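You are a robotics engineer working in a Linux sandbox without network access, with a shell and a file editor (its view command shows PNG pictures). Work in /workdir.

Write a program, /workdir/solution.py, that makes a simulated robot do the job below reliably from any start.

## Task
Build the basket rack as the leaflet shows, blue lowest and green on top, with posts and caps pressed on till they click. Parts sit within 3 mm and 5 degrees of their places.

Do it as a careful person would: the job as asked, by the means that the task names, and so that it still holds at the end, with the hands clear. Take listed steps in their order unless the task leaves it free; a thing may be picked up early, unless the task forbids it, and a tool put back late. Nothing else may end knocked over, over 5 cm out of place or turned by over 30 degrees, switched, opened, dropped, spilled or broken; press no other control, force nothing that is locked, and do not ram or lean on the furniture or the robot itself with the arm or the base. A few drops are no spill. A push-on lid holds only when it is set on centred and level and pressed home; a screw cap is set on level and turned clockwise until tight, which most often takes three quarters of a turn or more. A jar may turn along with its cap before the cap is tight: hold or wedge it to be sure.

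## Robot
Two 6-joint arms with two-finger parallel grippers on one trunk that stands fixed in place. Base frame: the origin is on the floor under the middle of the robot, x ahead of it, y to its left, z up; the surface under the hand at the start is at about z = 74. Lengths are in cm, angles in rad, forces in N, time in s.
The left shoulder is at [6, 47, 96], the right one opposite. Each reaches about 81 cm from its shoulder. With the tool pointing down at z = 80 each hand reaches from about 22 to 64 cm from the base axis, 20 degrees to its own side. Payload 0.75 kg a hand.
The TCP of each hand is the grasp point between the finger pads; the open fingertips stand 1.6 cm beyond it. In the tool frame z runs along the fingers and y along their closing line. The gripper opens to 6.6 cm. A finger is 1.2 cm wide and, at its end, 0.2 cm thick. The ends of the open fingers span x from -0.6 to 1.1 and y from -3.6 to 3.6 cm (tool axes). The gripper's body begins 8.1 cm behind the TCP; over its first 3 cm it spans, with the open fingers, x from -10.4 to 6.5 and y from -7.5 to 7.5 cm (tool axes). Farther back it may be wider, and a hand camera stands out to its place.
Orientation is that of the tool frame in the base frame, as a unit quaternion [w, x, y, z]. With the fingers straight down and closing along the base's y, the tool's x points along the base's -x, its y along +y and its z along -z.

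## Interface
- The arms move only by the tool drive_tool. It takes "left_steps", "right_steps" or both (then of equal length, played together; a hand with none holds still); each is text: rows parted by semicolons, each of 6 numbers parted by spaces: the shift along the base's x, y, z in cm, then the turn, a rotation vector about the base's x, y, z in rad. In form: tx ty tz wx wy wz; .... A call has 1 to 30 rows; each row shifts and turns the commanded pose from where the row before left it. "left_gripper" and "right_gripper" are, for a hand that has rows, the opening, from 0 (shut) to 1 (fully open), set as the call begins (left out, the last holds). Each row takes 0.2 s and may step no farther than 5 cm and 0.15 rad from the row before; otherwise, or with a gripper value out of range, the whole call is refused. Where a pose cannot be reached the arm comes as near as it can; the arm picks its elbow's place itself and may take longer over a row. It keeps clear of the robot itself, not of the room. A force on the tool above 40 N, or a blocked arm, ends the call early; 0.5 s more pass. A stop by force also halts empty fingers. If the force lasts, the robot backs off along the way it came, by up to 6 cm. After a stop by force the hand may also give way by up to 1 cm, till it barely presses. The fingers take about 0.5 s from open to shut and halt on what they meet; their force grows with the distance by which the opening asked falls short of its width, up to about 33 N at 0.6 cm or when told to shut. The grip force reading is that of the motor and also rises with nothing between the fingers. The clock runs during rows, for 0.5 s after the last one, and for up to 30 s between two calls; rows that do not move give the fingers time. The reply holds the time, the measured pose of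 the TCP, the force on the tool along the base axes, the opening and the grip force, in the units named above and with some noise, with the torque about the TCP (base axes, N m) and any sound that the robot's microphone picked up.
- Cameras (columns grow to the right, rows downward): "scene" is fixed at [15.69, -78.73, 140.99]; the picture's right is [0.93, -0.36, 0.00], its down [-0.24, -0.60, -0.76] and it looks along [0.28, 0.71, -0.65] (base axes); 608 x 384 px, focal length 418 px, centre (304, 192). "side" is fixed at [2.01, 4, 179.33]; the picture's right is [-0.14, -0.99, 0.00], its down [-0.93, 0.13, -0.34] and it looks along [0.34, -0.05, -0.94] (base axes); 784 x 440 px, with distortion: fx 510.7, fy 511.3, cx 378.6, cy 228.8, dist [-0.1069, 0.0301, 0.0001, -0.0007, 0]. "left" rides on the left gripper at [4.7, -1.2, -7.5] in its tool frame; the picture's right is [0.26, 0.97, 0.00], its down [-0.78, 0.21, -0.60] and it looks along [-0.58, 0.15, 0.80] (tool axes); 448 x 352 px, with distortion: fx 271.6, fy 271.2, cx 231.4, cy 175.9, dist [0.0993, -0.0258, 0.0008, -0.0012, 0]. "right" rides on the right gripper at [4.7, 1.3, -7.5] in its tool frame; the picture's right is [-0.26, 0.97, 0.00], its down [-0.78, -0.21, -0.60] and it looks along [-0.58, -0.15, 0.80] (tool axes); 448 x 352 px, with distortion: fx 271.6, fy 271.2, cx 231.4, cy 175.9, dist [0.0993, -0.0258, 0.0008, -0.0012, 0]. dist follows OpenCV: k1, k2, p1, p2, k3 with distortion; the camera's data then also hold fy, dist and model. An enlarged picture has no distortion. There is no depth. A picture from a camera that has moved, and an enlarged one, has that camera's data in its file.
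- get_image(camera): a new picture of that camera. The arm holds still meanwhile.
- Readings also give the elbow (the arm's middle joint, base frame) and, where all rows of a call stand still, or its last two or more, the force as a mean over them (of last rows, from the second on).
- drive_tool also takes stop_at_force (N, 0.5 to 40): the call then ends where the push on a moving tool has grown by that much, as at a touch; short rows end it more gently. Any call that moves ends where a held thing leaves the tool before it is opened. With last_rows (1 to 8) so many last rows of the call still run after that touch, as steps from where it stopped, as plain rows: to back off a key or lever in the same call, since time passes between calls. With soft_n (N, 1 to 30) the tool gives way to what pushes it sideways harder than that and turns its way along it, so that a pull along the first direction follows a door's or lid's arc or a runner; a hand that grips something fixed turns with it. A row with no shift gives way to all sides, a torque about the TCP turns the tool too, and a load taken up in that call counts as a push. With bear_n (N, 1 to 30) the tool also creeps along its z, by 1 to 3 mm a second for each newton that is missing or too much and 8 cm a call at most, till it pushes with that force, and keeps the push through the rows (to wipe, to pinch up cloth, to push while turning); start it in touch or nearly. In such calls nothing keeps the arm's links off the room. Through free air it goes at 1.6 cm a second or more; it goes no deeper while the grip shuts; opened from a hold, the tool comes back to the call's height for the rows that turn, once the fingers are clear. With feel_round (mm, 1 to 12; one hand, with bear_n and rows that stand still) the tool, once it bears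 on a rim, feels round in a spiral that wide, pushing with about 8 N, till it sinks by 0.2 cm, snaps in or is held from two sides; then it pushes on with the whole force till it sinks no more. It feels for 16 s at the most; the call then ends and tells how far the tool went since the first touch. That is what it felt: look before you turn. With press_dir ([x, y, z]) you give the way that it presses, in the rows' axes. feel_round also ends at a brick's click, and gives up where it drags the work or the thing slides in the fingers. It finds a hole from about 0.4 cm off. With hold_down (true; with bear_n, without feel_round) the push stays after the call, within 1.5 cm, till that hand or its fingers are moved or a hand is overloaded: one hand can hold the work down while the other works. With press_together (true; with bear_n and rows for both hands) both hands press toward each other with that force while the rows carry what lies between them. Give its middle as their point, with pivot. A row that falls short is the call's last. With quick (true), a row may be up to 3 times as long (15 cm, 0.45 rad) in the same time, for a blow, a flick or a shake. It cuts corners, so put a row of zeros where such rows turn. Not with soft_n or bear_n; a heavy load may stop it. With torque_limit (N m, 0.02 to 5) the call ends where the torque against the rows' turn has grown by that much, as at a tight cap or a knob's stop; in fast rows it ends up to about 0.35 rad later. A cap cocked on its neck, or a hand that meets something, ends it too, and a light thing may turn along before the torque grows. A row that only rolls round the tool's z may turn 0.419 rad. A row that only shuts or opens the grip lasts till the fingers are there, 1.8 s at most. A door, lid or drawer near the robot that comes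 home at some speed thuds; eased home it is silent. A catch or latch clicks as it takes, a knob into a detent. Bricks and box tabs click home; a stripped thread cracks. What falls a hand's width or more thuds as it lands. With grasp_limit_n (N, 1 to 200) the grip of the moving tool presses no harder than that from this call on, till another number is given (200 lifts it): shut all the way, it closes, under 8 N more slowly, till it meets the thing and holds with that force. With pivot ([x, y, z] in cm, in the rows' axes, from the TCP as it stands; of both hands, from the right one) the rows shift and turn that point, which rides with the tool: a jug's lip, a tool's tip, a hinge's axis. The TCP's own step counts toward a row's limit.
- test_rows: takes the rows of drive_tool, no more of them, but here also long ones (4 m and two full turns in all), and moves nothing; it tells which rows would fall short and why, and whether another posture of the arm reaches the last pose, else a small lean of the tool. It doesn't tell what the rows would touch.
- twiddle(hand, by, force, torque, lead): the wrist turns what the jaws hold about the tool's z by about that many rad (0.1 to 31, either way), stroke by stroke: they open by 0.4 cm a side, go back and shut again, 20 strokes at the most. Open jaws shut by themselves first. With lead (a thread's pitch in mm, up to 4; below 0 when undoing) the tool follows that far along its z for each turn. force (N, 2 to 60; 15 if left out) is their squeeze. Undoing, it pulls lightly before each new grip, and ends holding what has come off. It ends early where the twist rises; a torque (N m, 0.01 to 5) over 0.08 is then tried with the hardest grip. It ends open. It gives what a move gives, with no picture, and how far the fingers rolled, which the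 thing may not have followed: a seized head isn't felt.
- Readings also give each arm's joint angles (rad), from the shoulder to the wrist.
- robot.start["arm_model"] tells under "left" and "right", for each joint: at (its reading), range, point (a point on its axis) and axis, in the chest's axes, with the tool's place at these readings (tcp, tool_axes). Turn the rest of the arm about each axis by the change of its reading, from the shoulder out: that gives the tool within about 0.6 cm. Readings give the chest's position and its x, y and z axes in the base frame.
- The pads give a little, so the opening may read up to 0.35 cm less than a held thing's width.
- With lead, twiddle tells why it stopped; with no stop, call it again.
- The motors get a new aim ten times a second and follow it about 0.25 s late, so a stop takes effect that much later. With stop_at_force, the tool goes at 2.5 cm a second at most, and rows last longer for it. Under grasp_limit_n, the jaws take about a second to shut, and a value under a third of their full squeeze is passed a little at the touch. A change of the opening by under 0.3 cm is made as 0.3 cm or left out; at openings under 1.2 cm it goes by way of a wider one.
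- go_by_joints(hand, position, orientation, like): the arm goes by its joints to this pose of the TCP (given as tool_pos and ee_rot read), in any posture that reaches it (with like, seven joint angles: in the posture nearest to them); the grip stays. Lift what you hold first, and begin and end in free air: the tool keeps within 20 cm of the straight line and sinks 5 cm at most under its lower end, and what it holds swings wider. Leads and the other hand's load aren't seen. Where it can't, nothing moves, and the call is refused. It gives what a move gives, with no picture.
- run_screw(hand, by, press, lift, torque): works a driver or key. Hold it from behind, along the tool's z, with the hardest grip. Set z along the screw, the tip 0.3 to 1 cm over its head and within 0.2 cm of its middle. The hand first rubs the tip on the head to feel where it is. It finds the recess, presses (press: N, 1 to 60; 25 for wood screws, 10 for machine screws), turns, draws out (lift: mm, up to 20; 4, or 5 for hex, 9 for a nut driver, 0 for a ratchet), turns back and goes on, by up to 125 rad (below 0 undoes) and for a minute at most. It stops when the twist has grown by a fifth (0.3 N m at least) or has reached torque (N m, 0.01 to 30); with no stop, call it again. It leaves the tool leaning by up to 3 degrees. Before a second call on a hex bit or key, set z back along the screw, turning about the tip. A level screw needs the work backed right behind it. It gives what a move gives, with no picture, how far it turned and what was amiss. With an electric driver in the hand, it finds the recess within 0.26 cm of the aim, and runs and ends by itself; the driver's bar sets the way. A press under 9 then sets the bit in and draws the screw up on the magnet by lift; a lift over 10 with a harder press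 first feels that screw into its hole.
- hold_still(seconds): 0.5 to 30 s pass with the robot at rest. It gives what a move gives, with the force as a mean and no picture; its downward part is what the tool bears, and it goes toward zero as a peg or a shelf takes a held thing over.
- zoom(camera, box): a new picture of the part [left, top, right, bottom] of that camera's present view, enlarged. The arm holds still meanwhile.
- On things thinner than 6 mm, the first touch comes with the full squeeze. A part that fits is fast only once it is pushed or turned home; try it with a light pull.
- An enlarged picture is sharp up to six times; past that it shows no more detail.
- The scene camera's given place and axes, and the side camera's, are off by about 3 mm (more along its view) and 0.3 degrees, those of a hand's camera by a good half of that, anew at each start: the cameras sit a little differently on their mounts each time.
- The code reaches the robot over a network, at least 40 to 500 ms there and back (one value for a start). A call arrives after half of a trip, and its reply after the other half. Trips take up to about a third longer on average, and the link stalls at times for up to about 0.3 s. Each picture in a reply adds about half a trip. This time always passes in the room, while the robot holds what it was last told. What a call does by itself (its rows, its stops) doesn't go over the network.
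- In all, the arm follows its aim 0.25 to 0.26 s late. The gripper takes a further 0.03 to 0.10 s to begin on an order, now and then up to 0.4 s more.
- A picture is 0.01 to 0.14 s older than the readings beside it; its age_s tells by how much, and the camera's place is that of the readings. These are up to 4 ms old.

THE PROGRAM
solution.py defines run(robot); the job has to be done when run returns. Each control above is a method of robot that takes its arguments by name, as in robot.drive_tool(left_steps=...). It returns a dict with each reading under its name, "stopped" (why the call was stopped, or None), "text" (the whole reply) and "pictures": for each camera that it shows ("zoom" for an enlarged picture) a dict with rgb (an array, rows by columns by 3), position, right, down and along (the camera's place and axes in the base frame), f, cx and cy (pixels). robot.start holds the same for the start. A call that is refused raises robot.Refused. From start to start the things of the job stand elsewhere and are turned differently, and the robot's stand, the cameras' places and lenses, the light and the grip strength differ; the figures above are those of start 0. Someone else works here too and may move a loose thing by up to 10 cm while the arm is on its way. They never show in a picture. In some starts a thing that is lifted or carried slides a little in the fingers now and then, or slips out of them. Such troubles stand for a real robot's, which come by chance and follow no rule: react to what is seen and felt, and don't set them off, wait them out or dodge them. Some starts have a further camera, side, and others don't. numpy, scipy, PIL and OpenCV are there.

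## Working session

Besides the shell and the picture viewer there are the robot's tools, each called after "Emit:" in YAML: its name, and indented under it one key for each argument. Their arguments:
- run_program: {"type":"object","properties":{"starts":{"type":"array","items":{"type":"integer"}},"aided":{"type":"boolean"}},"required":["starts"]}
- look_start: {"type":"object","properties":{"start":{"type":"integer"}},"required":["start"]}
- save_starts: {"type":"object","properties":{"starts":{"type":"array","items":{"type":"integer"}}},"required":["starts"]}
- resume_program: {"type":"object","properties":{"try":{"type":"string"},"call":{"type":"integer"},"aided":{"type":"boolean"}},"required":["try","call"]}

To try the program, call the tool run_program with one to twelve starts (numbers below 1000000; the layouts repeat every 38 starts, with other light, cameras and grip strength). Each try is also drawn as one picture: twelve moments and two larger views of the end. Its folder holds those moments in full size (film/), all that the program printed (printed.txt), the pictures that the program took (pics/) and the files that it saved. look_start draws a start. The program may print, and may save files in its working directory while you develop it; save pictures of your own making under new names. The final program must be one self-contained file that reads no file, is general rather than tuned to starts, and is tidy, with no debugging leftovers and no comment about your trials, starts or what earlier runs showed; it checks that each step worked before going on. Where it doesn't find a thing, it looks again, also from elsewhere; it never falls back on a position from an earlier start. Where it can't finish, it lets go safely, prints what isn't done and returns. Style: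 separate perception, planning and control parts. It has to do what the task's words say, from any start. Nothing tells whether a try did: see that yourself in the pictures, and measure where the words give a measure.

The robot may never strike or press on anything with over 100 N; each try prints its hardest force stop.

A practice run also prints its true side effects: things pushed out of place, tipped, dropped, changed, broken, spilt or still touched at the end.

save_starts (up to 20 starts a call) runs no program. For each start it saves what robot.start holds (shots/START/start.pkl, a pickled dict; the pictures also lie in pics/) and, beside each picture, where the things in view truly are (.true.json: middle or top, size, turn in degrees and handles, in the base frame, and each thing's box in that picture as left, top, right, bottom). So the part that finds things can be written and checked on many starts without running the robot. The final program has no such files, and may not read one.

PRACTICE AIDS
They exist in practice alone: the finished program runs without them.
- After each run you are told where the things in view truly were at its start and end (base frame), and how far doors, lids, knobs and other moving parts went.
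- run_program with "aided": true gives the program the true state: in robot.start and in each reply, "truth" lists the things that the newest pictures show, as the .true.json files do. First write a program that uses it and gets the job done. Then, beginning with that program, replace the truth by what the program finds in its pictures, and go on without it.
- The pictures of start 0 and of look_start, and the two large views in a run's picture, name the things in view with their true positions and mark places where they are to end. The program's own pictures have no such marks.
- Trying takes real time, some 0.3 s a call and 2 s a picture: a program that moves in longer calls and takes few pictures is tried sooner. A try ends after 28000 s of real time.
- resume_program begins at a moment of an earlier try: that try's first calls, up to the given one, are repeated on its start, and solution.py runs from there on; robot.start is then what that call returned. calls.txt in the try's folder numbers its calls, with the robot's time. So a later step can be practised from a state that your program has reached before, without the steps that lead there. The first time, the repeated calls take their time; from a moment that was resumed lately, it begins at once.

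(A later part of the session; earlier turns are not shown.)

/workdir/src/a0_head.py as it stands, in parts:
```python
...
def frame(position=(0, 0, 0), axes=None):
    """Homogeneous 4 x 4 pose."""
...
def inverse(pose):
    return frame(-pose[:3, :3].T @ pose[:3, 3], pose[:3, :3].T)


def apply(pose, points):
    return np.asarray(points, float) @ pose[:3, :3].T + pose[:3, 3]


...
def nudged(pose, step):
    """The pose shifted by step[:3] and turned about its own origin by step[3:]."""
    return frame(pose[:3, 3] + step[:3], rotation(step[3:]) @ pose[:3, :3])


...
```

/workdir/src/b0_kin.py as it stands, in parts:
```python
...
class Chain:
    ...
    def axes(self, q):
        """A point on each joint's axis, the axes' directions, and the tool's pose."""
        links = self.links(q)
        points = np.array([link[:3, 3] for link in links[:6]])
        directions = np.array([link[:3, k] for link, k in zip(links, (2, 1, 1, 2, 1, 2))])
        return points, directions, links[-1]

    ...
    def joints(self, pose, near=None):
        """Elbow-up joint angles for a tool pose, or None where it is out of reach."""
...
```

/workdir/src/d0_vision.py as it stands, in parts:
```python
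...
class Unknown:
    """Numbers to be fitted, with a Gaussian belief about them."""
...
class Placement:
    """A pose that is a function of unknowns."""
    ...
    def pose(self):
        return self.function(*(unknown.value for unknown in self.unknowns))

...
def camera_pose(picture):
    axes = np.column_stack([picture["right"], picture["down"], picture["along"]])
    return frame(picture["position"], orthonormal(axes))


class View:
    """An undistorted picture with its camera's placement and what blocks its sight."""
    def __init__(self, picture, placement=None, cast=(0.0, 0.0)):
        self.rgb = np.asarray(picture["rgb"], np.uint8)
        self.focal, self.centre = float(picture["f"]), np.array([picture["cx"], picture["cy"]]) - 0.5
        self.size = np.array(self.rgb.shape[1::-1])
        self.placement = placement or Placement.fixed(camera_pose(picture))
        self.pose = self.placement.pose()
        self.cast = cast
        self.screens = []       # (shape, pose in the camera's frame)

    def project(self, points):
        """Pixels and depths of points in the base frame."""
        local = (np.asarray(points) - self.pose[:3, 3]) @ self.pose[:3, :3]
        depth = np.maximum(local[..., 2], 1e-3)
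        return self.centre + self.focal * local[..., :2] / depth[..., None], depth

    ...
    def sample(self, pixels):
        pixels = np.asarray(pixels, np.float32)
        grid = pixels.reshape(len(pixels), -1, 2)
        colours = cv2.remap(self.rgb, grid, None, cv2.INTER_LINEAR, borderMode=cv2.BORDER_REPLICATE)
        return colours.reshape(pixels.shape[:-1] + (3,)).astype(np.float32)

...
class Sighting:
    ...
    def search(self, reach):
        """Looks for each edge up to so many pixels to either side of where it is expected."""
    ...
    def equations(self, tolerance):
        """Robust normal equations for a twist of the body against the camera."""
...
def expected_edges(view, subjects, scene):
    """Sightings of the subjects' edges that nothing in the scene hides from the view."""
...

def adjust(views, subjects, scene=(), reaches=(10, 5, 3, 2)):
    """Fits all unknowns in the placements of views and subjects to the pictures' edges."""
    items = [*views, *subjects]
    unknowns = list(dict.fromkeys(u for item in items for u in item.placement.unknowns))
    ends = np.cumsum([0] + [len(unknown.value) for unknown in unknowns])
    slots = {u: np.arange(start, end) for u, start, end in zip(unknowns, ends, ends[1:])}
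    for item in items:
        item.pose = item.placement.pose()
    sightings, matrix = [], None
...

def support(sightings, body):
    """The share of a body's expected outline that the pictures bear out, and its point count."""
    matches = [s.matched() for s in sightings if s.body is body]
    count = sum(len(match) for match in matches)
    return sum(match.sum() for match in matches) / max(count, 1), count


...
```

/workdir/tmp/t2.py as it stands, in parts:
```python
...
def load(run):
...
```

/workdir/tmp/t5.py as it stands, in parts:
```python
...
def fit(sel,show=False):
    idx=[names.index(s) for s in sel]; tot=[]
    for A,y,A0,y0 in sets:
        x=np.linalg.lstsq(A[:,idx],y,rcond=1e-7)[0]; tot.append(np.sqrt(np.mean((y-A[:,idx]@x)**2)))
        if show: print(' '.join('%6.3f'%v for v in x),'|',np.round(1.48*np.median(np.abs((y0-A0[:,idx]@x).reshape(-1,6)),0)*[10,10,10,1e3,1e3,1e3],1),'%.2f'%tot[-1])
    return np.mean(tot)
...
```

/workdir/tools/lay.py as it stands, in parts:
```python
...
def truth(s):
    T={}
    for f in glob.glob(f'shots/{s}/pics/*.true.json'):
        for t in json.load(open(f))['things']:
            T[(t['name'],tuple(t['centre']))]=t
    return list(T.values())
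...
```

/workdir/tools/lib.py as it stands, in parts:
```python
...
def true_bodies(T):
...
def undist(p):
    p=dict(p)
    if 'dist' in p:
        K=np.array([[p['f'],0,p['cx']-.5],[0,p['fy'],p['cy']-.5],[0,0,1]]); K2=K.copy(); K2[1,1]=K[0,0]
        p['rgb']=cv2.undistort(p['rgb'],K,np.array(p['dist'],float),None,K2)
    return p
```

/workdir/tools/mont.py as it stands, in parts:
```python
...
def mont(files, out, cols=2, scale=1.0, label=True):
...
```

```bash
cd /workdir; cat tools/lib.py tools/mont.py tools/lay.py exp/base.py; cat tmp/t5.py
```

```text
import sys, glob, pickle, time
sys.path[:0]=['/workdir/tools']
for _f in sorted(glob.glob('/workdir/src/*.py')): exec(compile(open(_f).read(),_f,'exec'))
from mont import mont
np.set_printoptions(precision=3, suppress=True, linewidth=170)
def true_bodies(T):
    B=[]; cols=['blue','pink','green']
    for t in T:
        kind=t['name'].split()[-1]
        col=cols.pop(0) if kind=='basket' else 'white' if kind in('post','cap') else 'yellow'
        P=turn_z(np.radians(t['yaw']))
        c=np.array(t['centre'],float)
        if kind=='post': c[2]=75.05; P=frame(c)@P@turn_y(np.pi/2)@frame((0,0,-4.1))
        else: c[2]=74; P=frame(c)@P
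        B.append(Body(kind,col,P))
    return B
def draw(view,sightings,scale=2):
    im=cv2.resize(view.rgb[...,::-1],None,fx=scale,fy=scale,interpolation=cv2.INTER_CUBIC)
    for s in sightings:
        if s.view is not view: continue
        px,_=view.project(apply(s.body.pose,s.points)); ok=s.found&(np.abs(s.errors())<1.5)
        for p,o,l in zip((px+0.5)*scale-0.5,ok,s.outline):
            cv2.circle(im,tuple(int(v) for v in np.clip(p*16,-1e6,1e6)),14,((0,255,0) if l else (255,0,0)) if o else ((0,0,255) if l else (255,0,255)),-1,cv2.LINE_AA,4)
    return im
def undist(p):
    p=dict(p)
    if 'dist' in p:
        K=np.array([[p['f'],0,p['cx']-.5],[0,p['fy'],p['cy']-.5],[0,0,1]]); K2=K.copy(); K2[1,1]=K[0,0]
        p['rgb']=cv2.undistort(p['rgb'],K,np.array(p['dist'],float),None,K2)
    return p
import sys, cv2, numpy as np
def mont(files, out, cols=2, scale=1.0, label=True):
    ims=[cv2.imread(f) if isinstance(f,str) else f for f in files]
    h=max(i.shape[0] for i in ims); w=max(i.shape[1] for i in ims)
    rows=(len(ims)+cols-1)//cols
    M=np.zeros((rows*h,cols*w,3),np.uint8)
    for k,i in enumerate(ims):
        r,c=divmod(k,cols)
        M[r*h:r*h+i.shape[0],c*w:c*w+i.shape[1]]=i
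        if label and isinstance(files[k],str):
            cv2.putText(M,'/'.join(files[k].split('/')[-3:]).replace('pics/','')[:-4],(c*w+3,r*h+int(14/scale)),0,0.45/scale,(0,255,255),max(1,int(round(1/scale))))
    if scale!=1: M=cv2.resize(M,None,fx=scale,fy=scale,interpolation=cv2.INTER_AREA if scale<1 else cv2.INTER_CUBIC)
    cv2.imwrite(out,M)
if __name__=='__main__':
    mont(sys.argv[4:],sys.argv[1],int(sys.argv[2]),float(sys.argv[3]))
import pickle, json, glob, numpy as np
def truth(s):
    T={}
    for f in glob.glob(f'shots/{s}/pics/*.true.json'):
        for t in json.load(open(f))['things']:
            T[(t['name'],tuple(t['centre']))]=t
    return list(T.values())
if __name__=='__main__':
  for s in range(20):
    d=pickle.load(open(f'shots/{s}/start.pkl','rb'))
    T=truth(s)
    from collections import Counter
    print(s, list(Counter(t['name'] for t in T).values()), 'L',d['left_tool_pos'],'R',d['right_tool_pos'], d['chest position'], d['arm_model']['left']['point'][1])
    print('   ', [(t['centre'],t['yaw'],t['size']) for t in T if t['name']=='rack basket'])
    print('   ', {k:(list(np.round(v['position']).astype(int).tolist()),v['f'],v['rgb'].shape[:2]) for k,v in d['pictures'].items()})
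  print({(t['name'],tuple(t['size']),t['tilt']) for s in range(20) for t in truth(s)})
import numpy as np, time, pickle
from scipy.spatial.transform import Rotation as Rot
np.set_printoptions(precision=3, suppress=True, linewidth=170)
def rv(v): return Rot.from_rotvec(v).as_matrix()
def logR(R): return Rot.from_matrix(R).as_rotvec()
def Rz(a): return rv([0,0,a])
def Ry(a): return rv([0,a,0])
def Rx(a): return rv([a,0,0])
DOWN=Ry(np.pi)
SG={'left':np.array([-1,1,1,-1,1,-1.]),'right':np.ones(6)}
SH={'left':np.array([6,47,96.]),'right':np.array([6,-47,96.])}
def getq(r,h): return np.array(r[h+'_joint angles'])[[0,1,3,4,5,6]]*SG[h]
def fk(h,q):
    R1=Rz(q[0]); R2=R1@Ry(q[1]); e=SH[h]+R2@[5.955,0,30.0]; R3=R2@Ry(q[2]); w=e+R3@[0,0,30.0]
    R4=R3@Rz(q[3]); R5=R4@Ry(q[4]); R6=R5@Rz(q[5])
    return w+R6@[0,0,19.97],R6
def ik(h,p,R):
    w=p-R[:,2]*19.97-SH[h]; q0=np.arctan2(w[1],w[0]); r=np.hypot(w[0],w[1]); d=np.hypot(r,w[2])
    L1=np.hypot(5.955,30); off=np.arctan2(5.955,30)
    c=(d*d-L1*L1-900)/(60*L1)
    if abs(c)>1: return None
    b=np.arccos(c); a=np.arctan2(r,w[2])-np.arctan2(30*np.sin(b),L1+30*np.cos(b))
    q1=a-off; q2=b+off
    M=(Rz(q0)@Ry(q1+q2)).T@R
    return np.array([q0,q1,q2,np.arctan2(M[1,2],M[0,2]),np.arccos(np.clip(M[2,2],-1,1)),np.arctan2(M[2,1],-M[2,0])])
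def pose(r,h):
    q=r[h+'_ee_rot']; return np.array(r[h+'_tool_pos']),Rot.from_quat([q[1],q[2],q[3],q[0]]).as_matrix()
def fmt(rows): return '; '.join(' '.join('%.4f'%x for x in r) for r in rows)
LO=np.array([-3.05,-1.81,0.04,-3.05,-1.83,-3.05]); HI=np.array([3.05,1.22,3.1,3.05,2.19,3.05])
class Bot:
    def __init__(s,robot):
        s.robot=robot; s.r=dict(robot.start); s.log=[]
        s.cmd={h:pose(s.r,h) for h in SH}; s.qc={h:getq(s.r,h) for h in SH}
    def q(s,h): return getq(s.r,h)
    def send(s,h,poses,**kw):
        rows=[]
        for p,R in poses:
            p0,R0=s.cmd[h]; row=np.round(np.r_[p-p0,logR(R@R0.T)],4); rows.append(row); s.cmd[h]=(p0+row[:3],rv(row[3:])@R0)
        for i in range(0,len(rows),30):
            r=s.robot.drive_tool(**{h+'_steps':fmt(rows[i:i+30])},**kw); s.r.update(r); s.last=r
            if r['stopped']: print('STOPPED',r['text']); break
    def goq(s,h,q,still=1,grip=None,speed=1,**kw):
        q0=s.qc[h]; n=1
        while True:
            P=[fk(h,q0+(q-q0)*k/n) for k in range(n+1)]
            if all(np.linalg.norm(a[0]-b[0])<4.5*speed and np.linalg.norm(logR(a[1]@b[1].T))<0.14*speed for a,b in zip(P,P[1:])): break
            n+=1
        if grip is not None: kw[h+'_gripper']=grip/6.6
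        s.send(h,P[1:]+[P[-1]]*still,**kw); s.qc[h]=q.copy(); s.note(h)
    def note(s,h): s.log.append(dict(kind='move',h=h,qc=s.qc[h].copy(),r={k:v for k,v in s.last.items() if k not in('pictures',)}))
    def line(s,h,p,R,step=2,still=1,grip=None,**kw):
        p0,R0=s.cmd[h]; w=logR(R@R0.T); n=int(max(np.linalg.norm(p-p0)/step,np.linalg.norm(w)/0.1))+1
        P=[(p0+(p-p0)*k/n,rv(w*k/n)@R0) for k in range(1,n+1)]
        if grip is not None: kw[h+'_gripper']=grip/6.6
        s.send(h,P+[P[-1]]*still,**kw); s.qc[h]=ik(h,p,R); s.note(h)
    def pic(s,cam,box=None,tag=None):
        r=s.robot.get_image(camera=cam) if box is None else s.robot.zoom(camera=cam,box=[int(b) for b in box])
        p=dict(list(r['pictures'].values())[0]); s.npic=getattr(s,'npic',0)+1
        s.log.append(dict(kind='pic',cam=cam,box=box,tag=tag,n=s.npic,pic=p,r={k:v for k,v in s.r.items() if k!='pictures'},truth=r.get('truth'),qc=dict(s.qc))); return p
    def zoomat(s,cam,X,half,tag=None):
        c=s.robot.start['pictures'][cam]; d=np.array(X)-c['position']; z=d@c['along']; u=c['cx']+c['f']*(d@c['right'])/z; v=c['cy']+c['f']*(d@c['down'])/z
        H,W=c['rgb'].shape[:2]; hh=c['f']*half/z; hw=hh*W/H
        u=np.clip(u,hw,W-hw); v=np.clip(v,hh,H-hh)
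        return s.pic(cam,[u-hw,v-hh,u+hw,v+hh],tag)
    def save(s): pickle.dump(s.log,open('log.pkl','wb'))
PARK={'left':np.array([0.5,-0.3,1.6,0,1.8,0]),'right':np.array([-0.5,-0.3,1.6,0,1.8,0])}
CAMP={'left':np.array([4.7,-1.2,-7.5]),'right':np.array([4.7,1.3,-7.5])}
CAMA={'left':np.array([-0.58,0.15,0.8]),'right':np.array([-0.58,-0.15,0.8])}
exec(open('tools/lib.py').read())
D=pickle.load(open('tmp/cal2.pkl','rb'))
def grav(ch,q):
    L=ch.links(q); P,A,T=ch.axes(q); tau=np.zeros(6)
    for k,m,c in ((1,0.8,(2,0,22)),(2,0.32,(0,0,10)),(3,0.41,(0,0,-5)),(4,0.12,(0,0,4.5)),(5,0.6,(-1.5,0,10))):
        x=apply(L[k],c)
        for j in range(k+1): tau[j]+=A[j]@np.cross(x-P[j],[0,0,-9.81*m])/100
    return tau
def feats(ch,e):
    q=e['q']; J=ch.jacobian(q); R=e['Tr'][:3,:3]; g=grav(ch,q); F={}
    Jp=J*np.r_[1,1,1,0,0,0][:,None]; Jr=J-Jp
    for j in range(6):
        for n,JJ in (('j',J),('p',Jp),('r',Jr)):
            F[f'{n}off{j}']=JJ[:,j]
            if j: F[f'{n}grav{j}']=JJ[:,j]*g[j]
            F[f'{n}sin{j}']=JJ[:,j]*np.sin(q[j]); F[f'{n}cos{j}']=JJ[:,j]*np.cos(q[j]);F[f'{n}lin{j}']=JJ[:,j]*q[j]
            F[f'{n}lag{j}']=JJ[:,j]*(e['qc'][j]-q[j])
            if j>2: F[f'{n}sgn{j}']=JJ[:,j]*np.tanh(g[j]/0.05)
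    for k in range(3):
        F[f'mp{k}']=np.r_[R[:,k],0,0,0]; F[f'mr{k}']=np.r_[0,0,0,R[:,k]]; F[f'bp{k}']=np.eye(6)[k]; a=np.eye(3)[k]
        F[f'br{k}']=np.r_[np.cross(a,e['Tr'][:3,3]-ch.shoulder),a]; F[f'wr{k}']=np.r_[0,0,0,a]
    return F
sets=[]
for (run,h),E in D.items():
    ch=Chain([6,47 if h=='left' else -47,96]); A=[];y=[];A0=[];y0=[]
    for e in E[:46]:
        F=feats(ch,e); names=list(F); r=e['Tt'][:3,3]-e['true'][:3,3]
        G=np.eye(6); G[:3,3:]=np.cross(np.eye(3),r).T
        C=G@e['cov']@G.T*0.5+np.diag([.02]*3+[.0005]*3)**2; W=np.linalg.inv(np.linalg.cholesky(C))
        X=np.array(list(F.values())).T; A.append(W@X); y.append(W@e['d']); A0.append(X); y0.append(e['d'])
    sets.append((np.vstack(A),np.concatenate(y),np.vstack(A0),np.concatenate(y0)))
def fit(sel,show=False):
    idx=[names.index(s) for s in sel]; tot=[]
    for A,y,A0,y0 in sets:
        x=np.linalg.lstsq(A[:,idx],y,rcond=1e-7)[0]; tot.append(np.sqrt(np.mean((y-A[:,idx]@x)**2)))
        if show: print(' '.join('%6.3f'%v for v in x),'|',np.round(1.48*np.median(np.abs((y0-A0[:,idx]@x).reshape(-1,6)),0)*[10,10,10,1e3,1e3,1e3],1),'%.2f'%tot[-1])
    return np.mean(tot)
if __name__=='__main__':
  for sel in ([f'joff{j}' for j in range(6)]+['mp0','mp1','mp2','mr0','mr1'],[f'roff{j}' for j in (0,1,3,4,5)]+['mp0','mp1','mp2','mr0','mr1']):
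    print(fit(sel))
    for it in range(12):
        s=min(((fit(sel+[n]),n) for n in names if n not in sel)); sel.append(s[1]); print('%.2f %s'%s,end='; ')
    print(); print(' '.join('%6s'%s for s in sel)); fit(sel,True)
```

View /workdir/start0/pics/000_side.png

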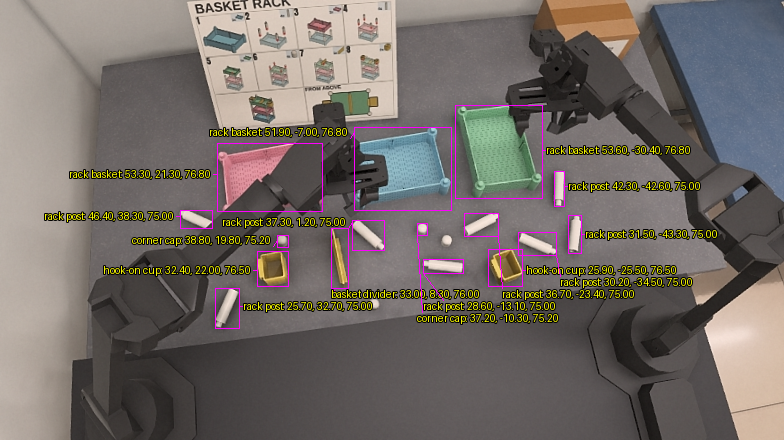

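```bash
cd /workdir; cat solution.py | tail -50; cat tools/plotlay.py; ls runs tmp; python -c "
import sys; sys.path.insert(0,'tools')
from lay import truth
for t in truth(0): print(t)
"; nproc; free -m
```

```text
            p0,R0=s.cmd[h]; row=np.round(np.r_[p-p0,logR(R@R0.T)],4); rows.append(row); s.cmd[h]=(p0+row[:3],rv(row[3:])@R0)
        for i in range(0,len(rows),30):
            r=s.robot.drive_tool(**{h+'_steps':fmt(rows[i:i+30])},**kw); s.r.update(r); s.last=r
            if r['stopped']: print('STOPPED',r['text']); break
    def goq(s,h,q,still=1,grip=None,speed=1,**kw):
        q0=s.qc[h]; n=1
        while True:
            P=[fk(h,q0+(q-q0)*k/n) for k in range(n+1)]
            if all(np.linalg.norm(a[0]-b[0])<4.5*speed and np.linalg.norm(logR(a[1]@b[1].T))<0.14*speed for a,b in zip(P,P[1:])): break
            n+=1
        if grip is not None: kw[h+'_gripper']=grip/6.6
        s.send(h,P[1:]+[P[-1]]*still,**kw); s.qc[h]=q.copy(); s.note(h)
    def note(s,h): s.log.append(dict(kind='move',h=h,qc=s.qc[h].copy(),r={k:v for k,v in s.last.items() if k not in('pictures',)}))
    def line(s,h,p,R,step=2,still=1,grip=None,**kw):
        p0,R0=s.cmd[h]; w=logR(R@R0.T); n=int(max(np.linalg.norm(p-p0)/step,np.linalg.norm(w)/0.1))+1
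        P=[(p0+(p-p0)*k/n,rv(w*k/n)@R0) for k in range(1,n+1)]
        if grip is not None: kw[h+'_gripper']=grip/6.6
        s.send(h,P+[P[-1]]*still,**kw); s.qc[h]=ik(h,p,R); s.note(h)
    def pic(s,cam,box=None,tag=None):
        r=s.robot.get_image(camera=cam) if box is None else s.robot.zoom(camera=cam,box=[int(b) for b in box])
        p=dict(list(r['pictures'].values())[0]); s.npic=getattr(s,'npic',0)+1
        s.log.append(dict(kind='pic',cam=cam,box=box,tag=tag,n=s.npic,pic=p,r={k:v for k,v in s.r.items() if k!='pictures'},truth=r.get('truth'),qc=dict(s.qc))); return p
    def zoomat(s,cam,X,half,tag=None):
        c=s.robot.start['pictures'][cam]; d=np.array(X)-c['position']; z=d@c['along']; u=c['cx']+c['f']*(d@c['right'])/z; v=c['cy']+c['f']*(d@c['down'])/z
        H,W=c['rgb'].shape[:2]; hh=c['f']*half/z; hw=hh*W/H
        u=np.clip(u,hw,W-hw); v=np.clip(v,hh,H-hh)
        return s.pic(cam,[u-hw,v-hh,u+hw,v+hh],tag)
    def save(s): pickle.dump(s.log,open('log.pkl','wb'))
PARK={'left':np.array([0.5,-0.3,1.6,0,1.8,0]),'right':np.array([-0.5,-0.3,1.6,0,1.8,0])}
CAMP={'left':np.array([4.7,-1.2,-7.5]),'right':np.array([4.7,1.3,-7.5])}
CAMA={'left':np.array([-0.58,0.15,0.8]),'right':np.array([-0.58,-0.15,0.8])}
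def run(robot):
    b=Bot(robot); h='right'
    b.goq('left',PARK['left']*[0,1,1,1,1,1]+[0,-0.3,0,0,0,0])
    amp=np.array([.002,.006,.005,.003,.003,.003])
    for p,R in ((np.array([36,-10,84.]),Rz(1.0)@DOWN),(np.array([40,-5,98.]),Rx(0.9)@Rz(-1.57)@DOWN)):
        q=ik(h,p,R); b.goq(h,q,2); b.log.append(dict(kind='mark',tag='ramp'))
        for s in [1]*6+[-1]*12+[1]*12: q=q+amp*s; b.goq(h,q,0)
        for k in range(4): b.goq(h,q,8)
        for s in [-1]*12: q=q+amp*s; b.goq(h,q,0)
        for k in range(4): b.goq(h,q,8)
        b.log.append(dict(kind='mark',tag=None))
    for R in (DOWN,Rx(0.6)@Rz(1.57)@DOWN):
        p=np.array([50,-50,78.]); b.goq(h,ik(h,p+[0,0,15],R),0,grip=0); b.line(h,p,R,still=2); b.log.append(dict(kind='mark',tag='press'))
        for k in range(24):
            b.line(h,b.cmd[h][0]-[0,0,0.25],R,still=2)
            if b.last['stopped'] or np.linalg.norm(b.r[h+'_force'])>31: break
        b.log.append(dict(kind='mark',tag=None))
        b.line(h,p+[0,0,15],R)
    b.save()
import sys; sys.path.insert(0,'tools')
from lay import truth
import numpy as np, cv2
from mont import mont
ims=[]
S=3.6
def px(p): return (int((65-p[1])*S), int((85-p[0])*S))
allp={}
for s in range(20):
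    im=np.full((int(75*S),int(130*S),3),60,np.uint8)
    k=0
    for t in truth(s):
        c=np.array(t['centre'][:2]); a=np.radians(t['yaw']); u=np.array([np.cos(a),np.sin(a)]); v=np.array([-u[1],u[0]])
        sx,sy=t['size'][:2]
        allp.setdefault(t['name'],[]).append(c)
        col=(255,255,255)
        if t['name']=='rack post': sx=8.2
        if t['name']=='rack basket': col=[(255,160,60),(160,120,255),(100,220,100)][k]; k+=1
        if t['name'] in('basket divider','hook-on cup'): col=(0,200,230)
        P=np.array([px(c+i*u*sx/2+j*v*sy/2) for i,j in((1,1),(1,-1),(-1,-1),(-1,1))])
        cv2.fillPoly(im,[P],col)
        if t['name']=='rack post': cv2.circle(im,px(c+u*4),3,(0,0,255),-1)
        if t['name']=='hook-on cup': cv2.circle(im,px(c+v*2.5),3,(0,0,255),-1)
    cv2.putText(im,str(s),(3,14),0,0.5,(0,255,255)); cv2.rectangle(im,(0,0),(im.shape[1]-1,im.shape[0]-1),(0,0,0))
    ims.append(im)
mont(ims,'tmp/a.png',4)
for k,v in allp.items(): v=np.array(v); print(k,v.min(0),v.max(0))
runs:
001_start0
003_start0
004_start0
004_start1
004_start13
004_start4
005_start0
006_start0
006_start38

tmp:
a.png
b.png
c.png
c1_parts_param.py
cal.pkl
cal2.pkl
g.py
t1.py
t2.py
t3.py
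t4.py
t5.py
t6.py
t7.py
t8.py
t9.py
{'name': 'rack basket', 'centre': [51.9, -7.0, 76.8], 'size': [21.0, 15.0, 5.7], 'yaw': -87.0, 'tilt': 0, 'foot_top_z': [74.0, 79.7], 'box': [-3, 57, 180, 210]}
{'name': 'rack basket', 'centre': [53.3, 21.3, 76.8], 'size': [21.0, 15.0, 5.7], 'yaw': -87.0, 'tilt': 0, 'foot_top_z': [74.0, 79.7], 'box': [212, 128, 382, 236]}
{'name': 'rack basket', 'centre': [53.6, -30.4, 76.8], 'size': [21.0, 15.0, 5.7], 'yaw': -180.0, 'tilt': 0, 'foot_top_z': [74.0, 79.7]}
{'name': 'basket divider', 'centre': [33.0, 8.3, 76.0], 'size': [12.3, 1.6, 4.0], 'yaw': -176.0, 'tilt': 0, 'foot_top_z': [74.0, 78.0], 'box': [228, -3, 255, 82]}
{'name': 'hook-on cup', 'centre': [32.4, 22.0, 76.5], 'size': [5.6, 5.1, 5.0], 'yaw': 4.0, 'tilt': 0, 'foot_top_z': [74.0, 79.0], 'box': [331, 6, 419, 83]}
{'name': 'hook-on cup', 'centre': [25.9, -25.5, 76.5], 'size': [5.6, 5.1, 5.0], 'yaw': 12.0, 'tilt': 0, 'foot_top_z': [74.0, 79.0]}
{'name': 'rack post', 'centre': [37.3, 1.2, 75.0], 'size': [2.1, 2.1, 8.2], 'yaw': -141.0, 'tilt': 90, 'foot_top_z': [74.0, 76.1], 'box': [144, -4, 198, 80]}
{'name': 'rack post', 'centre': [46.4, 38.3, 75.0], 'size': [2.1, 2.1, 8.2], 'yaw': 58.0, 'tilt': 90, 'foot_top_z': [74.0, 76.1], 'box': [390, 149, 426, 189]}
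{'name': 'rack post', 'centre': [28.6, -13.1, 75.0], 'size': [2.1, 2.1, 8.2], 'yaw': 75.0, 'tilt': 90, 'foot_top_z': [74.0, 76.1]}
{'name': 'rack post', 'centre': [25.7, 32.7, 75.0], 'size': [2.1, 2.1, 8.2], 'yaw': 153.0, 'tilt': 90, 'foot_top_z': [74.0, 76.1], 'box': [446, 11, 466, 41]}
{'name': 'rack post', 'centre': [31.5, -43.3, 75.0], 'size': [2.1, 2.1, 8.2], 'yaw': -22.0, 'tilt': 90, 'foot_top_z': [74.0, 76.1]}
{'name': 'rack post', 'centre': [42.3, -42.6, 75.0], 'size': [2.1, 2.1, 8.2], 'yaw': 163.0, 'tilt': 90, 'foot_top_z': [74.0, 76.1]}
{'name': 'rack post', 'centre': [36.7, -23.4, 75.0], 'size': [2.1, 2.1, 8.2], 'yaw': -70.0, 'tilt': 90, 'foot_top_z': [74.0, 76.1]}
{'name': 'rack post', 'centre': [30.2, -34.5, 75.0], 'size': [2.1, 2.1, 8.2], 'yaw': -123.0, 'tilt': 90, 'foot_top_z': [74.0, 76.1]}
{'name': 'corner cap', 'centre': [38.8, 19.8, 75.2], 'size': [2.1, 2.1, 2.4], 'yaw': 121.0, 'tilt': 0, 'foot_top_z': [74.0, 76.4], 'box': [309, 83, 330, 105]}
{'name': 'corner cap', 'centre': [37.2, -10.3, 75.2], 'size': [2.1, 2.1, 2.4], 'yaw': 150.0, 'tilt': 0, 'foot_top_z': [74.0, 76.4], 'box': [33, -8, 67, 13]}
2
               total        used        free      shared  buff/cache   available
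Mem:            3984         264        3785          13         116        3719
Swap:              0           0           0
```

```bash
cd /workdir; python - <<'E'
import pickle,numpy as np
L=pickle.load(open('runs/004_start0/log.pkl','rb'))
seen=set()
for e in L:
    if e['kind']=='pic':
        k=(e['cam'],e['tag'] if isinstance(e['tag'],str) else str(e['tag'])[:8],e['pic']['rgb'].shape,e['box'] is None)
        if k not in seen: seen.add(k); print(k,e['box'],{a:b for a,b in e['pic'].items() if a in('f','cx','cy','dist','age_s')})
for s in range(20):
    d=pickle.load(open(f'shots/{s}/start.pkl','rb'))
    print(s,d['chest position'],np.round(d['chest axes'][0],3),{k:(np.round(v['position']).astype(int).tolist(),round(v['f']),v['rgb'].shape[:2]) for k,v in d['pictures'].items() if k!='left'})
print(d['arm_model']['left']); print(d.keys())
E
cat tmp/t4.py | head -50
```

```text
('scene', 'full', (384, 608, 3), True) None {'f': 417.8, 'cx': 304.0, 'cy': 192.0, 'age_s': 0.019}
('scene', 'rack basket', (384, 608, 3), False) [np.float64(250.9094870649045), np.float64(127.05317952157436), np.float64(418.66640152397997), np.float64(233.00491496941152)] {'f': 1512.1, 'cx': 195.4, 'cy': 235.4, 'age_s': 0.019}
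('scene', 'basket divider', (384, 608, 3), False) [np.float64(201.30238528479532), np.float64(137.8064658306522), np.float64(286.5445780461909), np.float64(191.64364020627045)] {'f': 2971.2, 'cx': 734.2, 'cy': 391.1, 'age_s': 0.032}
('scene', 'hook-on cup', (384, 608, 3), False) [np.float64(189.6514323023884), np.float64(111.90520762287532), np.float64(268.22109072661186), np.float64(161.52814978554278)] {'f': 3208.8, 'cx': 883.8, 'cy': 622.1, 'age_s': 0.022}
('scene', 'rack post', (384, 608, 3), False) [np.float64(224.3139066835205), np.float64(152.1281801779091), np.float64(312.1376270720287), np.float64(207.59579305486164)] {'f': 2886.7, 'cx': 552.7, 'cy': 278.4, 'age_s': 0.022}
('scene', 'corner cap', (384, 608, 3), False) [np.float64(235.1318717554952), np.float64(178.002587321501), np.float64(330.47265032869626), np.float64(238.21781589404904)] {'f': 2674.0, 'cx': 441.6, 'cy': 89.6, 'age_s': 0.032}
('side', 'full', (440, 784, 3), True) None {'f': 510.7, 'cx': 378.6, 'cy': 228.8, 'dist': array([-1.069e-01,  3.010e-02,  1.000e-04, -7.000e-04,  0.000e+00]), 'age_s': 0.044}
('side', 'rack basket', (443, 784, 3), False) [np.float64(291.5695836967062), np.float64(110.93997672436663), np.float64(499.61117156286593), np.float64(227.69801073088482)] {'f': 1904.8, 'cx': 329.2, 'cy': 448.9, 'age_s': 0.031}
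('side', 'basket divider', (443, 784, 3), False) [np.float64(278.0753891576914), np.float64(227.27365213105332), np.float64(396.68529833723454), np.float64(293.84043789508263)] {'f': 3377.1, 'cx': 668.8, 'cy': 14.5, 'age_s': 0.051}
('side', 'hook-on cup', (443, 784, 3), False) [np.float64(211.93914739890636), np.float64(237.9687999613108), np.float64(332.03826528074774), np.float64(305.3713661194871)] {'f': 3250.3, 'cx': 1080.4, 'cy': -49.8, 'age_s': 0.027}
('side', 'rack post', (443, 784, 3), False) [np.float64(310.31021445443093), np.float64(205.89682100620678), np.float64(425.98672337015796), np.float64(270.81731070380863)] {'f': 3472.7, 'cx': 467.7, 'cy': 162.4, 'age_s': 0.037}
('side', 'corner cap', (443, 784, 3), False) [np.float64(363.20634120705654), np.float64(198.9591126522031), np.float64(478.53455635037926), np.float64(263.6841313550883)] {'f': 3467.2, 'cx': 105.8, 'cy': 209.9, 'age_s': 0.047}
('right', 'cal', (352, 448, 3), True) None {'f': 271.6, 'cx': 231.4, 'cy': 175.9, 'dist': array([ 0.0993, -0.0258,  0.0008, -0.0012,  0.    ]), 'age_s': 0.045}
('right', 'lash', (352, 448, 3), True) None {'f': 271.6, 'cx': 231.4, 'cy': 175.9, 'dist': array([ 0.0993, -0.0258,  0.0008, -0.0012,  0.    ]), 'age_s': 0.036}
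('left', 'cal', (352, 448, 3), True) None {'f': 271.6, 'cx': 231.4, 'cy': 175.9, 'dist': array([ 0.0993, -0.0258,  0.0008, -0.0012,  0.    ]), 'age_s': 0.023}
('left', 'lash', (352, 448, 3), True) None {'f': 271.6, 'cx': 231.4, 'cy': 175.9, 'dist': array([ 0.0993, -0.0258,  0.0008, -0.0012,  0.    ]), 'age_s': 0.027}
0 [-0.01, 0.01, 96.0] [1. 0. 0.] {'scene': ([16, -79, 141], 418, (384, 608)), 'right': ([39, -29, 110], 272, (352, 448)), 'side': ([2, 4, 179], 511, (440, 784))}
1 [-0.01, -0.01, 95.99] [ 1. -0.  0.] {'scene': ([77, -100, 168], 528, (384, 608)), 'right': ([30, -6, 111], 272, (352, 448)), 'side': ([9, -12, 185], 479, (440, 784))}
2 [0.0, -0.0, 96.02] [ 1. -0.  0.] {'scene': ([-17, -93, 190], 528, (384, 608)), 'right': ([35, -29, 111], 272, (352, 448)), 'side': ([83, -84, 156], 376, (440, 784))}
3 [0.0, 0.0, 96.0] [ 1. -0.  0.] {'scene': ([82, 65, 160], 365, (384, 608)), 'right': ([29, -8, 106], 272, (352, 448)), 'side': ([2, 66, 161], 492, (440, 784))}
4 [0.02, 0.0, 95.99] [ 1. -0.  0.] {'scene': ([58, -108, 177], 528, (384, 608)), 'right': ([32, -20, 113], 272, (352, 448)), 'side': ([13, -24, 189], 484, (440, 784))}
5 [0.01, -0.01, 95.99] [1. 0. 0.] {'scene': ([84, -66, 163], 324, (384, 608)), 'right': ([28, -13, 107], 272, (352, 448)), 'side': ([-9, -79, 201], 562, (440, 784))}
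6 [-0.01, -0.0, 96.0] [ 1. -0.  0.] {'scene': ([71, 58, 164], 352, (384, 608)), 'right': ([23, -8, 113], 272, (352, 448)), 'side': ([18, -66, 164], 434, (440, 784))}
7 [-0.02, -0.0, 95.99] [1. 0. 0.] {'scene': ([-28, -47, 150], 528, (384, 608)), 'right': ([28, -12, 106], 272, (352, 448)), 'side': ([62, -81, 150], 533, (440, 784))}
8 [-0.01, 0.01, 96.01] [1. 0. 0.] {'scene': ([77, -73, 156], 366, (384, 608)), 'right': ([28, -11, 107], 272, (352, 448)), 'side': ([-30, -88, 228], 562, (440, 784))}
9 [0.01, -0.0, 95.98] [1. 0. 0.] {'scene': ([-18, -60, 204], 528, (384, 608)), 'right': ([35, -46, 111], 272, (352, 448)), 'side': ([73, -74, 145], 400, (440, 784))}
10 [-0.01, 0.01, 95.99] [ 1. -0.  0.] {'scene': ([87, 57, 156], 350, (384, 608)), 'right': ([28, -12, 110], 272, (352, 448)), 'side': ([-27, -72, 186], 562, (440, 784))}
11 [-0.0, -0.0, 95.99] [ 1. -0.  0.] {'scene': ([-25, -61, 144], 465, (384, 608)), 'right': ([28, -12, 113], 272, (352, 448)), 'side': ([84, -113, 161], 562, (440, 784))}
12 [0.0, 0.01, 95.98] [1. 0. 0.] {'scene': ([65, -79, 189], 487, (384, 608)), 'right': ([30, -3, 104], 272, (352, 448)), 'side': ([-4, -71, 189], 559, (440, 784))}
13 [0.01, 0.02, 96.0] [1. 0. 0.] {'scene': ([74, 53, 166], 461, (384, 608)), 'right': ([35, -20, 108], 272, (352, 448)), 'side': ([6, 6, 187], 484, (440, 784))}
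14 [-0.0, -0.01, 96.0] [ 1. -0.  0.] {'scene': ([14, -69, 157], 427, (384, 608)), 'right': ([23, -8, 115], 272, (352, 448)), 'side': ([77, -66, 157], 390, (440, 784))}
15 [-0.01, 0.02, 96.0] [ 1. -0.  0.] {'scene': ([76, 55, 167], 408, (384, 608)), 'right': ([32, -19, 113], 272, (352, 448)), 'side': ([-31, -129, 205], 562, (440, 784))}
16 [-0.02, 0.03, 96.0] [1. 0. 0.] {'scene': ([24, -93, 148], 444, (384, 608)), 'right': ([23, -7, 113], 272, (352, 448)), 'side': ([-34, -71, 123], 562, (440, 784))}
17 [0.0, -0.01, 96.01] [ 1. -0.  0.] {'scene': ([23, -85, 153], 385, (384, 608)), 'right': ([27, -14, 112], 272, (352, 448)), 'side': ([-22, -100, 229], 562, (440, 784))}
18 [-0.0, -0.01, 96.0] [ 1. -0.  0.] {'scene': ([13, -84, 145], 445, (384, 608)), 'right': ([34, -15, 104], 272, (352, 448)), 'side': ([-32, 51, 142], 562, (440, 784))}
19 [-0.0, -0.0, 96.01] [ 1. -0.  0.] {'scene': ([-13, 0, 151], 314, (384, 608)), 'right': ([29, -10, 106], 272, (352, 448)), 'side': ([73, -75, 144], 440, (440, 784))}
{'at': [0.73234, 0.22602, 0.0, 1.40831, 0.00087, 1.51669, 0.72937], 'range': [[-3.05433, 3.05433], [-1.81514, 1.22173], [0.0, 0.0], [0.03491, 3.10669], [-3.05433, 3.05433], [-1.8326, 2.19911], [-3.05433, 3.05433]], 'point': [[6.0, 47.0, -4.8], [6.0, 47.0, 0.0], [6.0, 47.0, 0.0], [15.32, 38.62, 27.9], [30.16, 25.28, 26.63], [37.58, 18.6, 26.0], [37.5, 18.66, 15.52]], 'axis': [[0.0, 0.0, -1.0], [0.6686, 0.7436, 0.0], [0.0, 0.0, 0.0], [0.6686, 0.7436, 0.0], [-0.7421, 0.6673, 0.0635], [0.6686, 0.7436, -0.0008], [0.0076, -0.0057, 1.0]], 'slides': [False, False, False, False, False, False, False], 'tcp': [37.43, 18.72, 6.02], 'tool_axes': [[-1.0, 0.0021, 0.0068], [0.0021, 1.0, 0.0057], [-0.0068, 0.0057, -1.0]]}
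dict_keys(['stopped', 'text', 'time', 'left_tool_pos', 'left_ee_rot', 'left_force', 'left_wrist_torque', 'left_opening', 'left_grip_force', 'left_joint angles', 'left_elbow', 'right_tool_pos', 'right_ee_rot', 'right_force', 'right_wrist_torque', 'right_opening', 'right_grip_force', 'right_joint angles', 'right_elbow', 'chest position', 'chest axes', 'head pan, tilt', 'pictures', 'arm_model'])
exec(open('tools/lib.py').read())
D=pickle.load(open('tmp/cal.pkl','rb'))
SG={'left':np.array([-1,1,1,-1,1,-1.]),'right':np.ones(6)}
for (run,h),E in D.items():
    ch=Chain([6,47 if h=='left' else -47,96])
    M=np.mean([inverse(e['tool'])@e['read'] for e in E],0); M[:3,:3]=orthonormal(M[:3,:3])
    for e in E:
        q0=np.array(e['r'][h+'_joint angles'])[[0,1,3,4,5,6]]*SG[h]
        e['Tr']=e['read']@inverse(M); e['Tt']=e['true']@inverse(M); e['q']=ch.joints(e['Tr'],q0); e['q0']=q0; e['d']=difference(e['Tt'],e['Tr']); e['M']=M
    d=np.array([e['d'] for e in E]); dt=np.array([np.r_[e['d'][:3]@e['Tr'][:3,:3],e['d'][3:]@e['Tr'][:3,:3]] for e in E])
    print(run,h,'base',d[:45].mean(0),d[:45].std(0),'\n    tool',dt[:45].mean(0),dt[:45].std(0), 'q-q0',np.std([e['q']-e['q0'] for e in E],0)*1000)
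    if run=='004_start0' and h=='right':
        print(M, np.sqrt(np.diag(E[0]['cov'])))
        for e in E[45:]: print(e['d'],(e['q']-e['qc'])*1000)
pickle.dump(D,open('tmp/cal2.pkl','wb'))
```

```bash
cd /workdir; cat > tmp/t10.py <<'E'
exec(open('tmp/t5.py').read().split("if __name__")[0])
sel=[f'joff{j}' for j in range(6)]+['bp0','bp1','bp2','br0','br1']+['mp0','mp1','mp2','mr0','mr1']+[f'jgrav{j}' for j in range(1,6)]
print(' '.join('%6s'%s for s in sel)); fit(sel,True)
E
python tmp/t10.py
```

```text
 joff0  joff1  joff2  joff3  joff4  joff5    bp0    bp1    bp2    br0    br1    mp0    mp1    mp2    mr0    mr1 jgrav1 jgrav2 jgrav3 jgrav4 jgrav5
 0.004 -0.010 -0.000 -0.014  0.022  0.041  0.416  0.086  0.000  0.000  0.007  0.039 -0.044  0.142 -0.003  0.000  0.000  0.000  0.004  0.003  0.012 | [0.4 0.3 0.5 1.  1.5 0.6] 1.09
-0.002 -0.006  0.005  0.004  0.019 -0.013  0.436  0.049 -0.171  0.001  0.000  0.195  0.220 -0.022 -0.005 -0.001  0.000 -0.001  0.002  0.001  0.003 | [0.4 0.2 0.3 1.1 1.7 0.6] 1.05
 0.023 -0.007 -0.010 -0.074 -0.034  0.067 -0.825  0.306 -0.089 -0.002  0.008 -0.128  0.009  0.165  0.002 -0.003  0.000  0.000  0.005  0.001  0.010 | [0.3 0.4 0.5 0.9 1.7 0.9] 1.53
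 0.003  0.006  0.001 -0.010 -0.033  0.036 -0.516  0.095 -0.024 -0.001 -0.008 -0.078  0.176  0.070  0.002 -0.001 -0.000  0.001  0.002  0.001  0.004 | [0.2 0.2 0.2 0.7 0.9 0.6] 0.84
-0.014 -0.006 -0.001  0.047  0.011 -0.016  0.318 -0.171  0.088  0.002  0.007  0.261  0.108  0.035 -0.002  0.001  0.000  0.001  0.002 -0.000  0.014 | [0.4 0.2 0.3 0.9 0.8 0.5] 1.11
-0.007 -0.006 -0.007  0.024  0.026 -0.034  0.338 -0.033 -0.085  0.002  0.010  0.171 -0.146  0.015 -0.002  0.002 -0.000  0.000  0.002  0.001  0.000 | [0.2 0.2 0.3 1.1 1.4 0.6] 0.93
 0.003 -0.003  0.003 -0.005  0.023  0.010  0.571 -0.042  0.091  0.000  0.003 -0.126  0.120 -0.012 -0.001  0.001 -0.000 -0.000  0.003  0.003  0.004 | [0.2 0.3 0.2 0.6 1.2 0.5] 0.90
-0.016  0.009 -0.004  0.049  0.032 -0.012  0.582 -0.144 -0.030  0.006 -0.008 -0.108  0.126  0.023 -0.002 -0.000 -0.000  0.001  0.004  0.001  0.007 | [0.3 0.3 0.4 1.  1.8 0.5] 1.13
```

```bash
cd /workdir; cat > src/b1_model.py <<'E'


# Link number, mass in kg and centre of mass in the link's frame.
LINK_MASSES = ((1, 0.8, (2, 0, 22)), (2, 0.32, (0, 0, 10)), (3, 0.41, (0, 0, -5)),
               (4, 0.12, (0, 0, 4.5)), (5, 0.6, (-1.5, 0, 10)))


class ArmModel(Chain):
    """An arm's nominal chain, with a fitted account of how the real arm differs from it.

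    Joint angles are "read" as the motors tell them or "true" as the links stand.
    """

    def __init__(self, side, start):
        given = start["arm_model"][side]
        super().__init__(np.round(np.add(start["chest position"], given["point"][1]), 1))
        self.side = side
        self.signs = np.array([-1, 1, 1, -1, 1, -1] if side == "left" else [1] * 6)
        tool = self.tool(self.from_readings(given["at"]))
        self.mount = inverse(tool) @ camera_pose(start["pictures"][side])
        # Joint offsets, their give under torque, the base's shift and tilt, the camera's seat.
        self.errors = Unknown([0.02] * 3 + [0.05] * 3 + [1e-5, 4e-4, 1e-3, 4e-3, 3e-3, 8e-3]
                              + [0.6, 0.25, 0.12, 0.004, 0.008, 1e-5] + [0.14] * 3 + [0.003] * 3)

    def from_readings(self, angles):
        return np.asarray(angles, float)[[0, 1, 3, 4, 5, 6]] * self.signs

    def gravity(self, q):
        """Torque of the arm's weight about each joint, in N m."""
        links = self.links(q)
        points, directions, _ = self.axes(q)
        torque = np.zeros(6)
        for k, mass, centre in LINK_MASSES:
            lever = apply(links[k], centre) - points[:k + 1]
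            torque[:k + 1] += 0.0981 * mass * (directions[:k + 1, 1] * lever[:, 0]
                                               - directions[:k + 1, 0] * lever[:, 1])
        return torque

    def base(self, errors=None):
        """The motion that takes the nominal chain to where the real one stands."""
        errors = self.errors.value if errors is None else errors
        return nudged(frame(self.shoulder), errors[12:18]) @ frame(-self.shoulder)

    def offsets(self, q):
        """True less read joint angles."""
        return self.errors.value[:6] + self.errors.value[6:12] * self.gravity(q)

    def true_tool(self, true_q):
        return self.base() @ self.tool(true_q)

    def true_joints(self, pose, near=None):
        return self.joints(inverse(self.base()) @ pose, near)

    def true_mount(self, errors=None):
        errors = self.errors.value if errors is None else errors
        return nudged(self.mount, errors[18:])

    def camera_placement(self, read_q):
        torque = self.gravity(read_q)
        return Placement(lambda e: self.base(e) @ self.tool(read_q + e[:6] + e[6:12] * torque)
                         @ self.true_mount(e), self.errors)
E
python - <<'E'
import re
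p='src/d0_vision.py'; s=open(p).read()
a=s.index('def adjust('); b=s.index('def support(')
s=s[:a]+'''def observe(views, subjects, scene, reach):
    sightings = [s for view in views for s in expected_edges(view, subjects, scene)]
    for sighting in sightings:
        sighting.search(reach)
    return sightings


def solve(sightings, tolerances):
    """Fits the unknowns in the placements of the sightings' views and bodies to the found edges."""
    items = list(dict.fromkeys(item for s in sightings for item in (s.view, s.body)))
    unknowns = list(dict.fromkeys(u for item in items for u in item.placement.unknowns))
    if not unknowns:
        return
    ends = np.cumsum([0] + [len(unknown.value) for unknown in unknowns])
    slots = {u: np.arange(start, end) for u, start, end in zip(unknowns, ends, ends[1:])}
    motions = {item: np.zeros((6, ends[-1])) for item in items}
    for item in items:
        item.pose = item.placement.pose()
        for unknown, twists in item.placement.motions():
            motions[item][:, slots[unknown]] += twists
    for tolerance in tolerances:
        matrix, vector = np.zeros((ends[-1], ends[-1])), np.zeros(ends[-1])
        for unknown, slot in slots.items():
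            matrix[np.ix_(slot, slot)] = unknown.information
            vector[slot] = unknown.information @ (unknown.expected - unknown.value)
        for sighting in sightings:
            motion = motions[sighting.body] - motions[sighting.view]
            used = np.flatnonzero(motion.any(0))
            square, pull = sighting.equations(tolerance)
            matrix[np.ix_(used, used)] += motion[:, used].T @ square @ motion[:, used]
            vector[used] += motion[:, used].T @ pull
        covariance = np.linalg.inv(matrix)
        step = covariance @ vector
        for unknown, slot in slots.items():
            unknown.value = unknown.value + step[slot]
            unknown.covariance = covariance[np.ix_(slot, slot)]
        for item in items:
            item.pose = item.placement.pose()


def adjust(views, subjects, scene=(), reaches=(10, 5, 3, 2)):
    """Finds the subjects' edges and fits to them, again and again with a shrinking reach."""
    for item in (*views, *subjects):
        item.pose = item.placement.pose()
    for reach in reaches:
        sightings = observe(views, subjects, scene, reach)
        solve(sightings, (1.2 * reach, 0.7 * reach, 0.5 * reach))
    return sightings


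'''+s[b:]
s=s.replace('''        self.rgb = np.asarray(picture["rgb"], np.uint8)
''','''        self.rgb = np.ascontiguousarray(picture["rgb"], np.uint8)
''')
open(p,'w').write(s)
E
cat > tmp/top.py <<'E'
exec(open('tools/lib.py').read())
from lay import truth
ims=[]
for s in range(20):
    d=pickle.load(open(f'shots/{s}/start.pkl','rb'))
    cams=[(p['along'][2]+ (0.5 if p['position'][0]>45 else 0),k) for k,p in d['pictures'].items() if k in('scene','side')]
    v=View(undist(d['pictures'][min(cams)[1]]))
    S=2.4
    xs=95-np.arange(int(85*S))/S; ys=75-np.arange(int(150*S))/S
    P=np.stack(np.broadcast_arrays(xs[:,None],ys[None],74.),-1)
    im=v.sample(v.project(P)[0]).astype(np.uint8)[...,::-1].copy()
    B=true_bodies(truth(s)); pts=np.vstack([apply(b.pose,b.shape.corners)[:,:2] for b in B])
    px=np.c_[(75-pts[:,1])*S,(95-pts[:,0])*S].astype(np.int32)
    cv2.polylines(im,[cv2.convexHull(px)],True,(0,0,255),1); cv2.putText(im,str(s),(3,14),0,0.5,(0,255,255))
    ims.append(im)
mont(ims,'tmp/a.png',4)
E
python tmp/top.py
```

```text
(no output)
```

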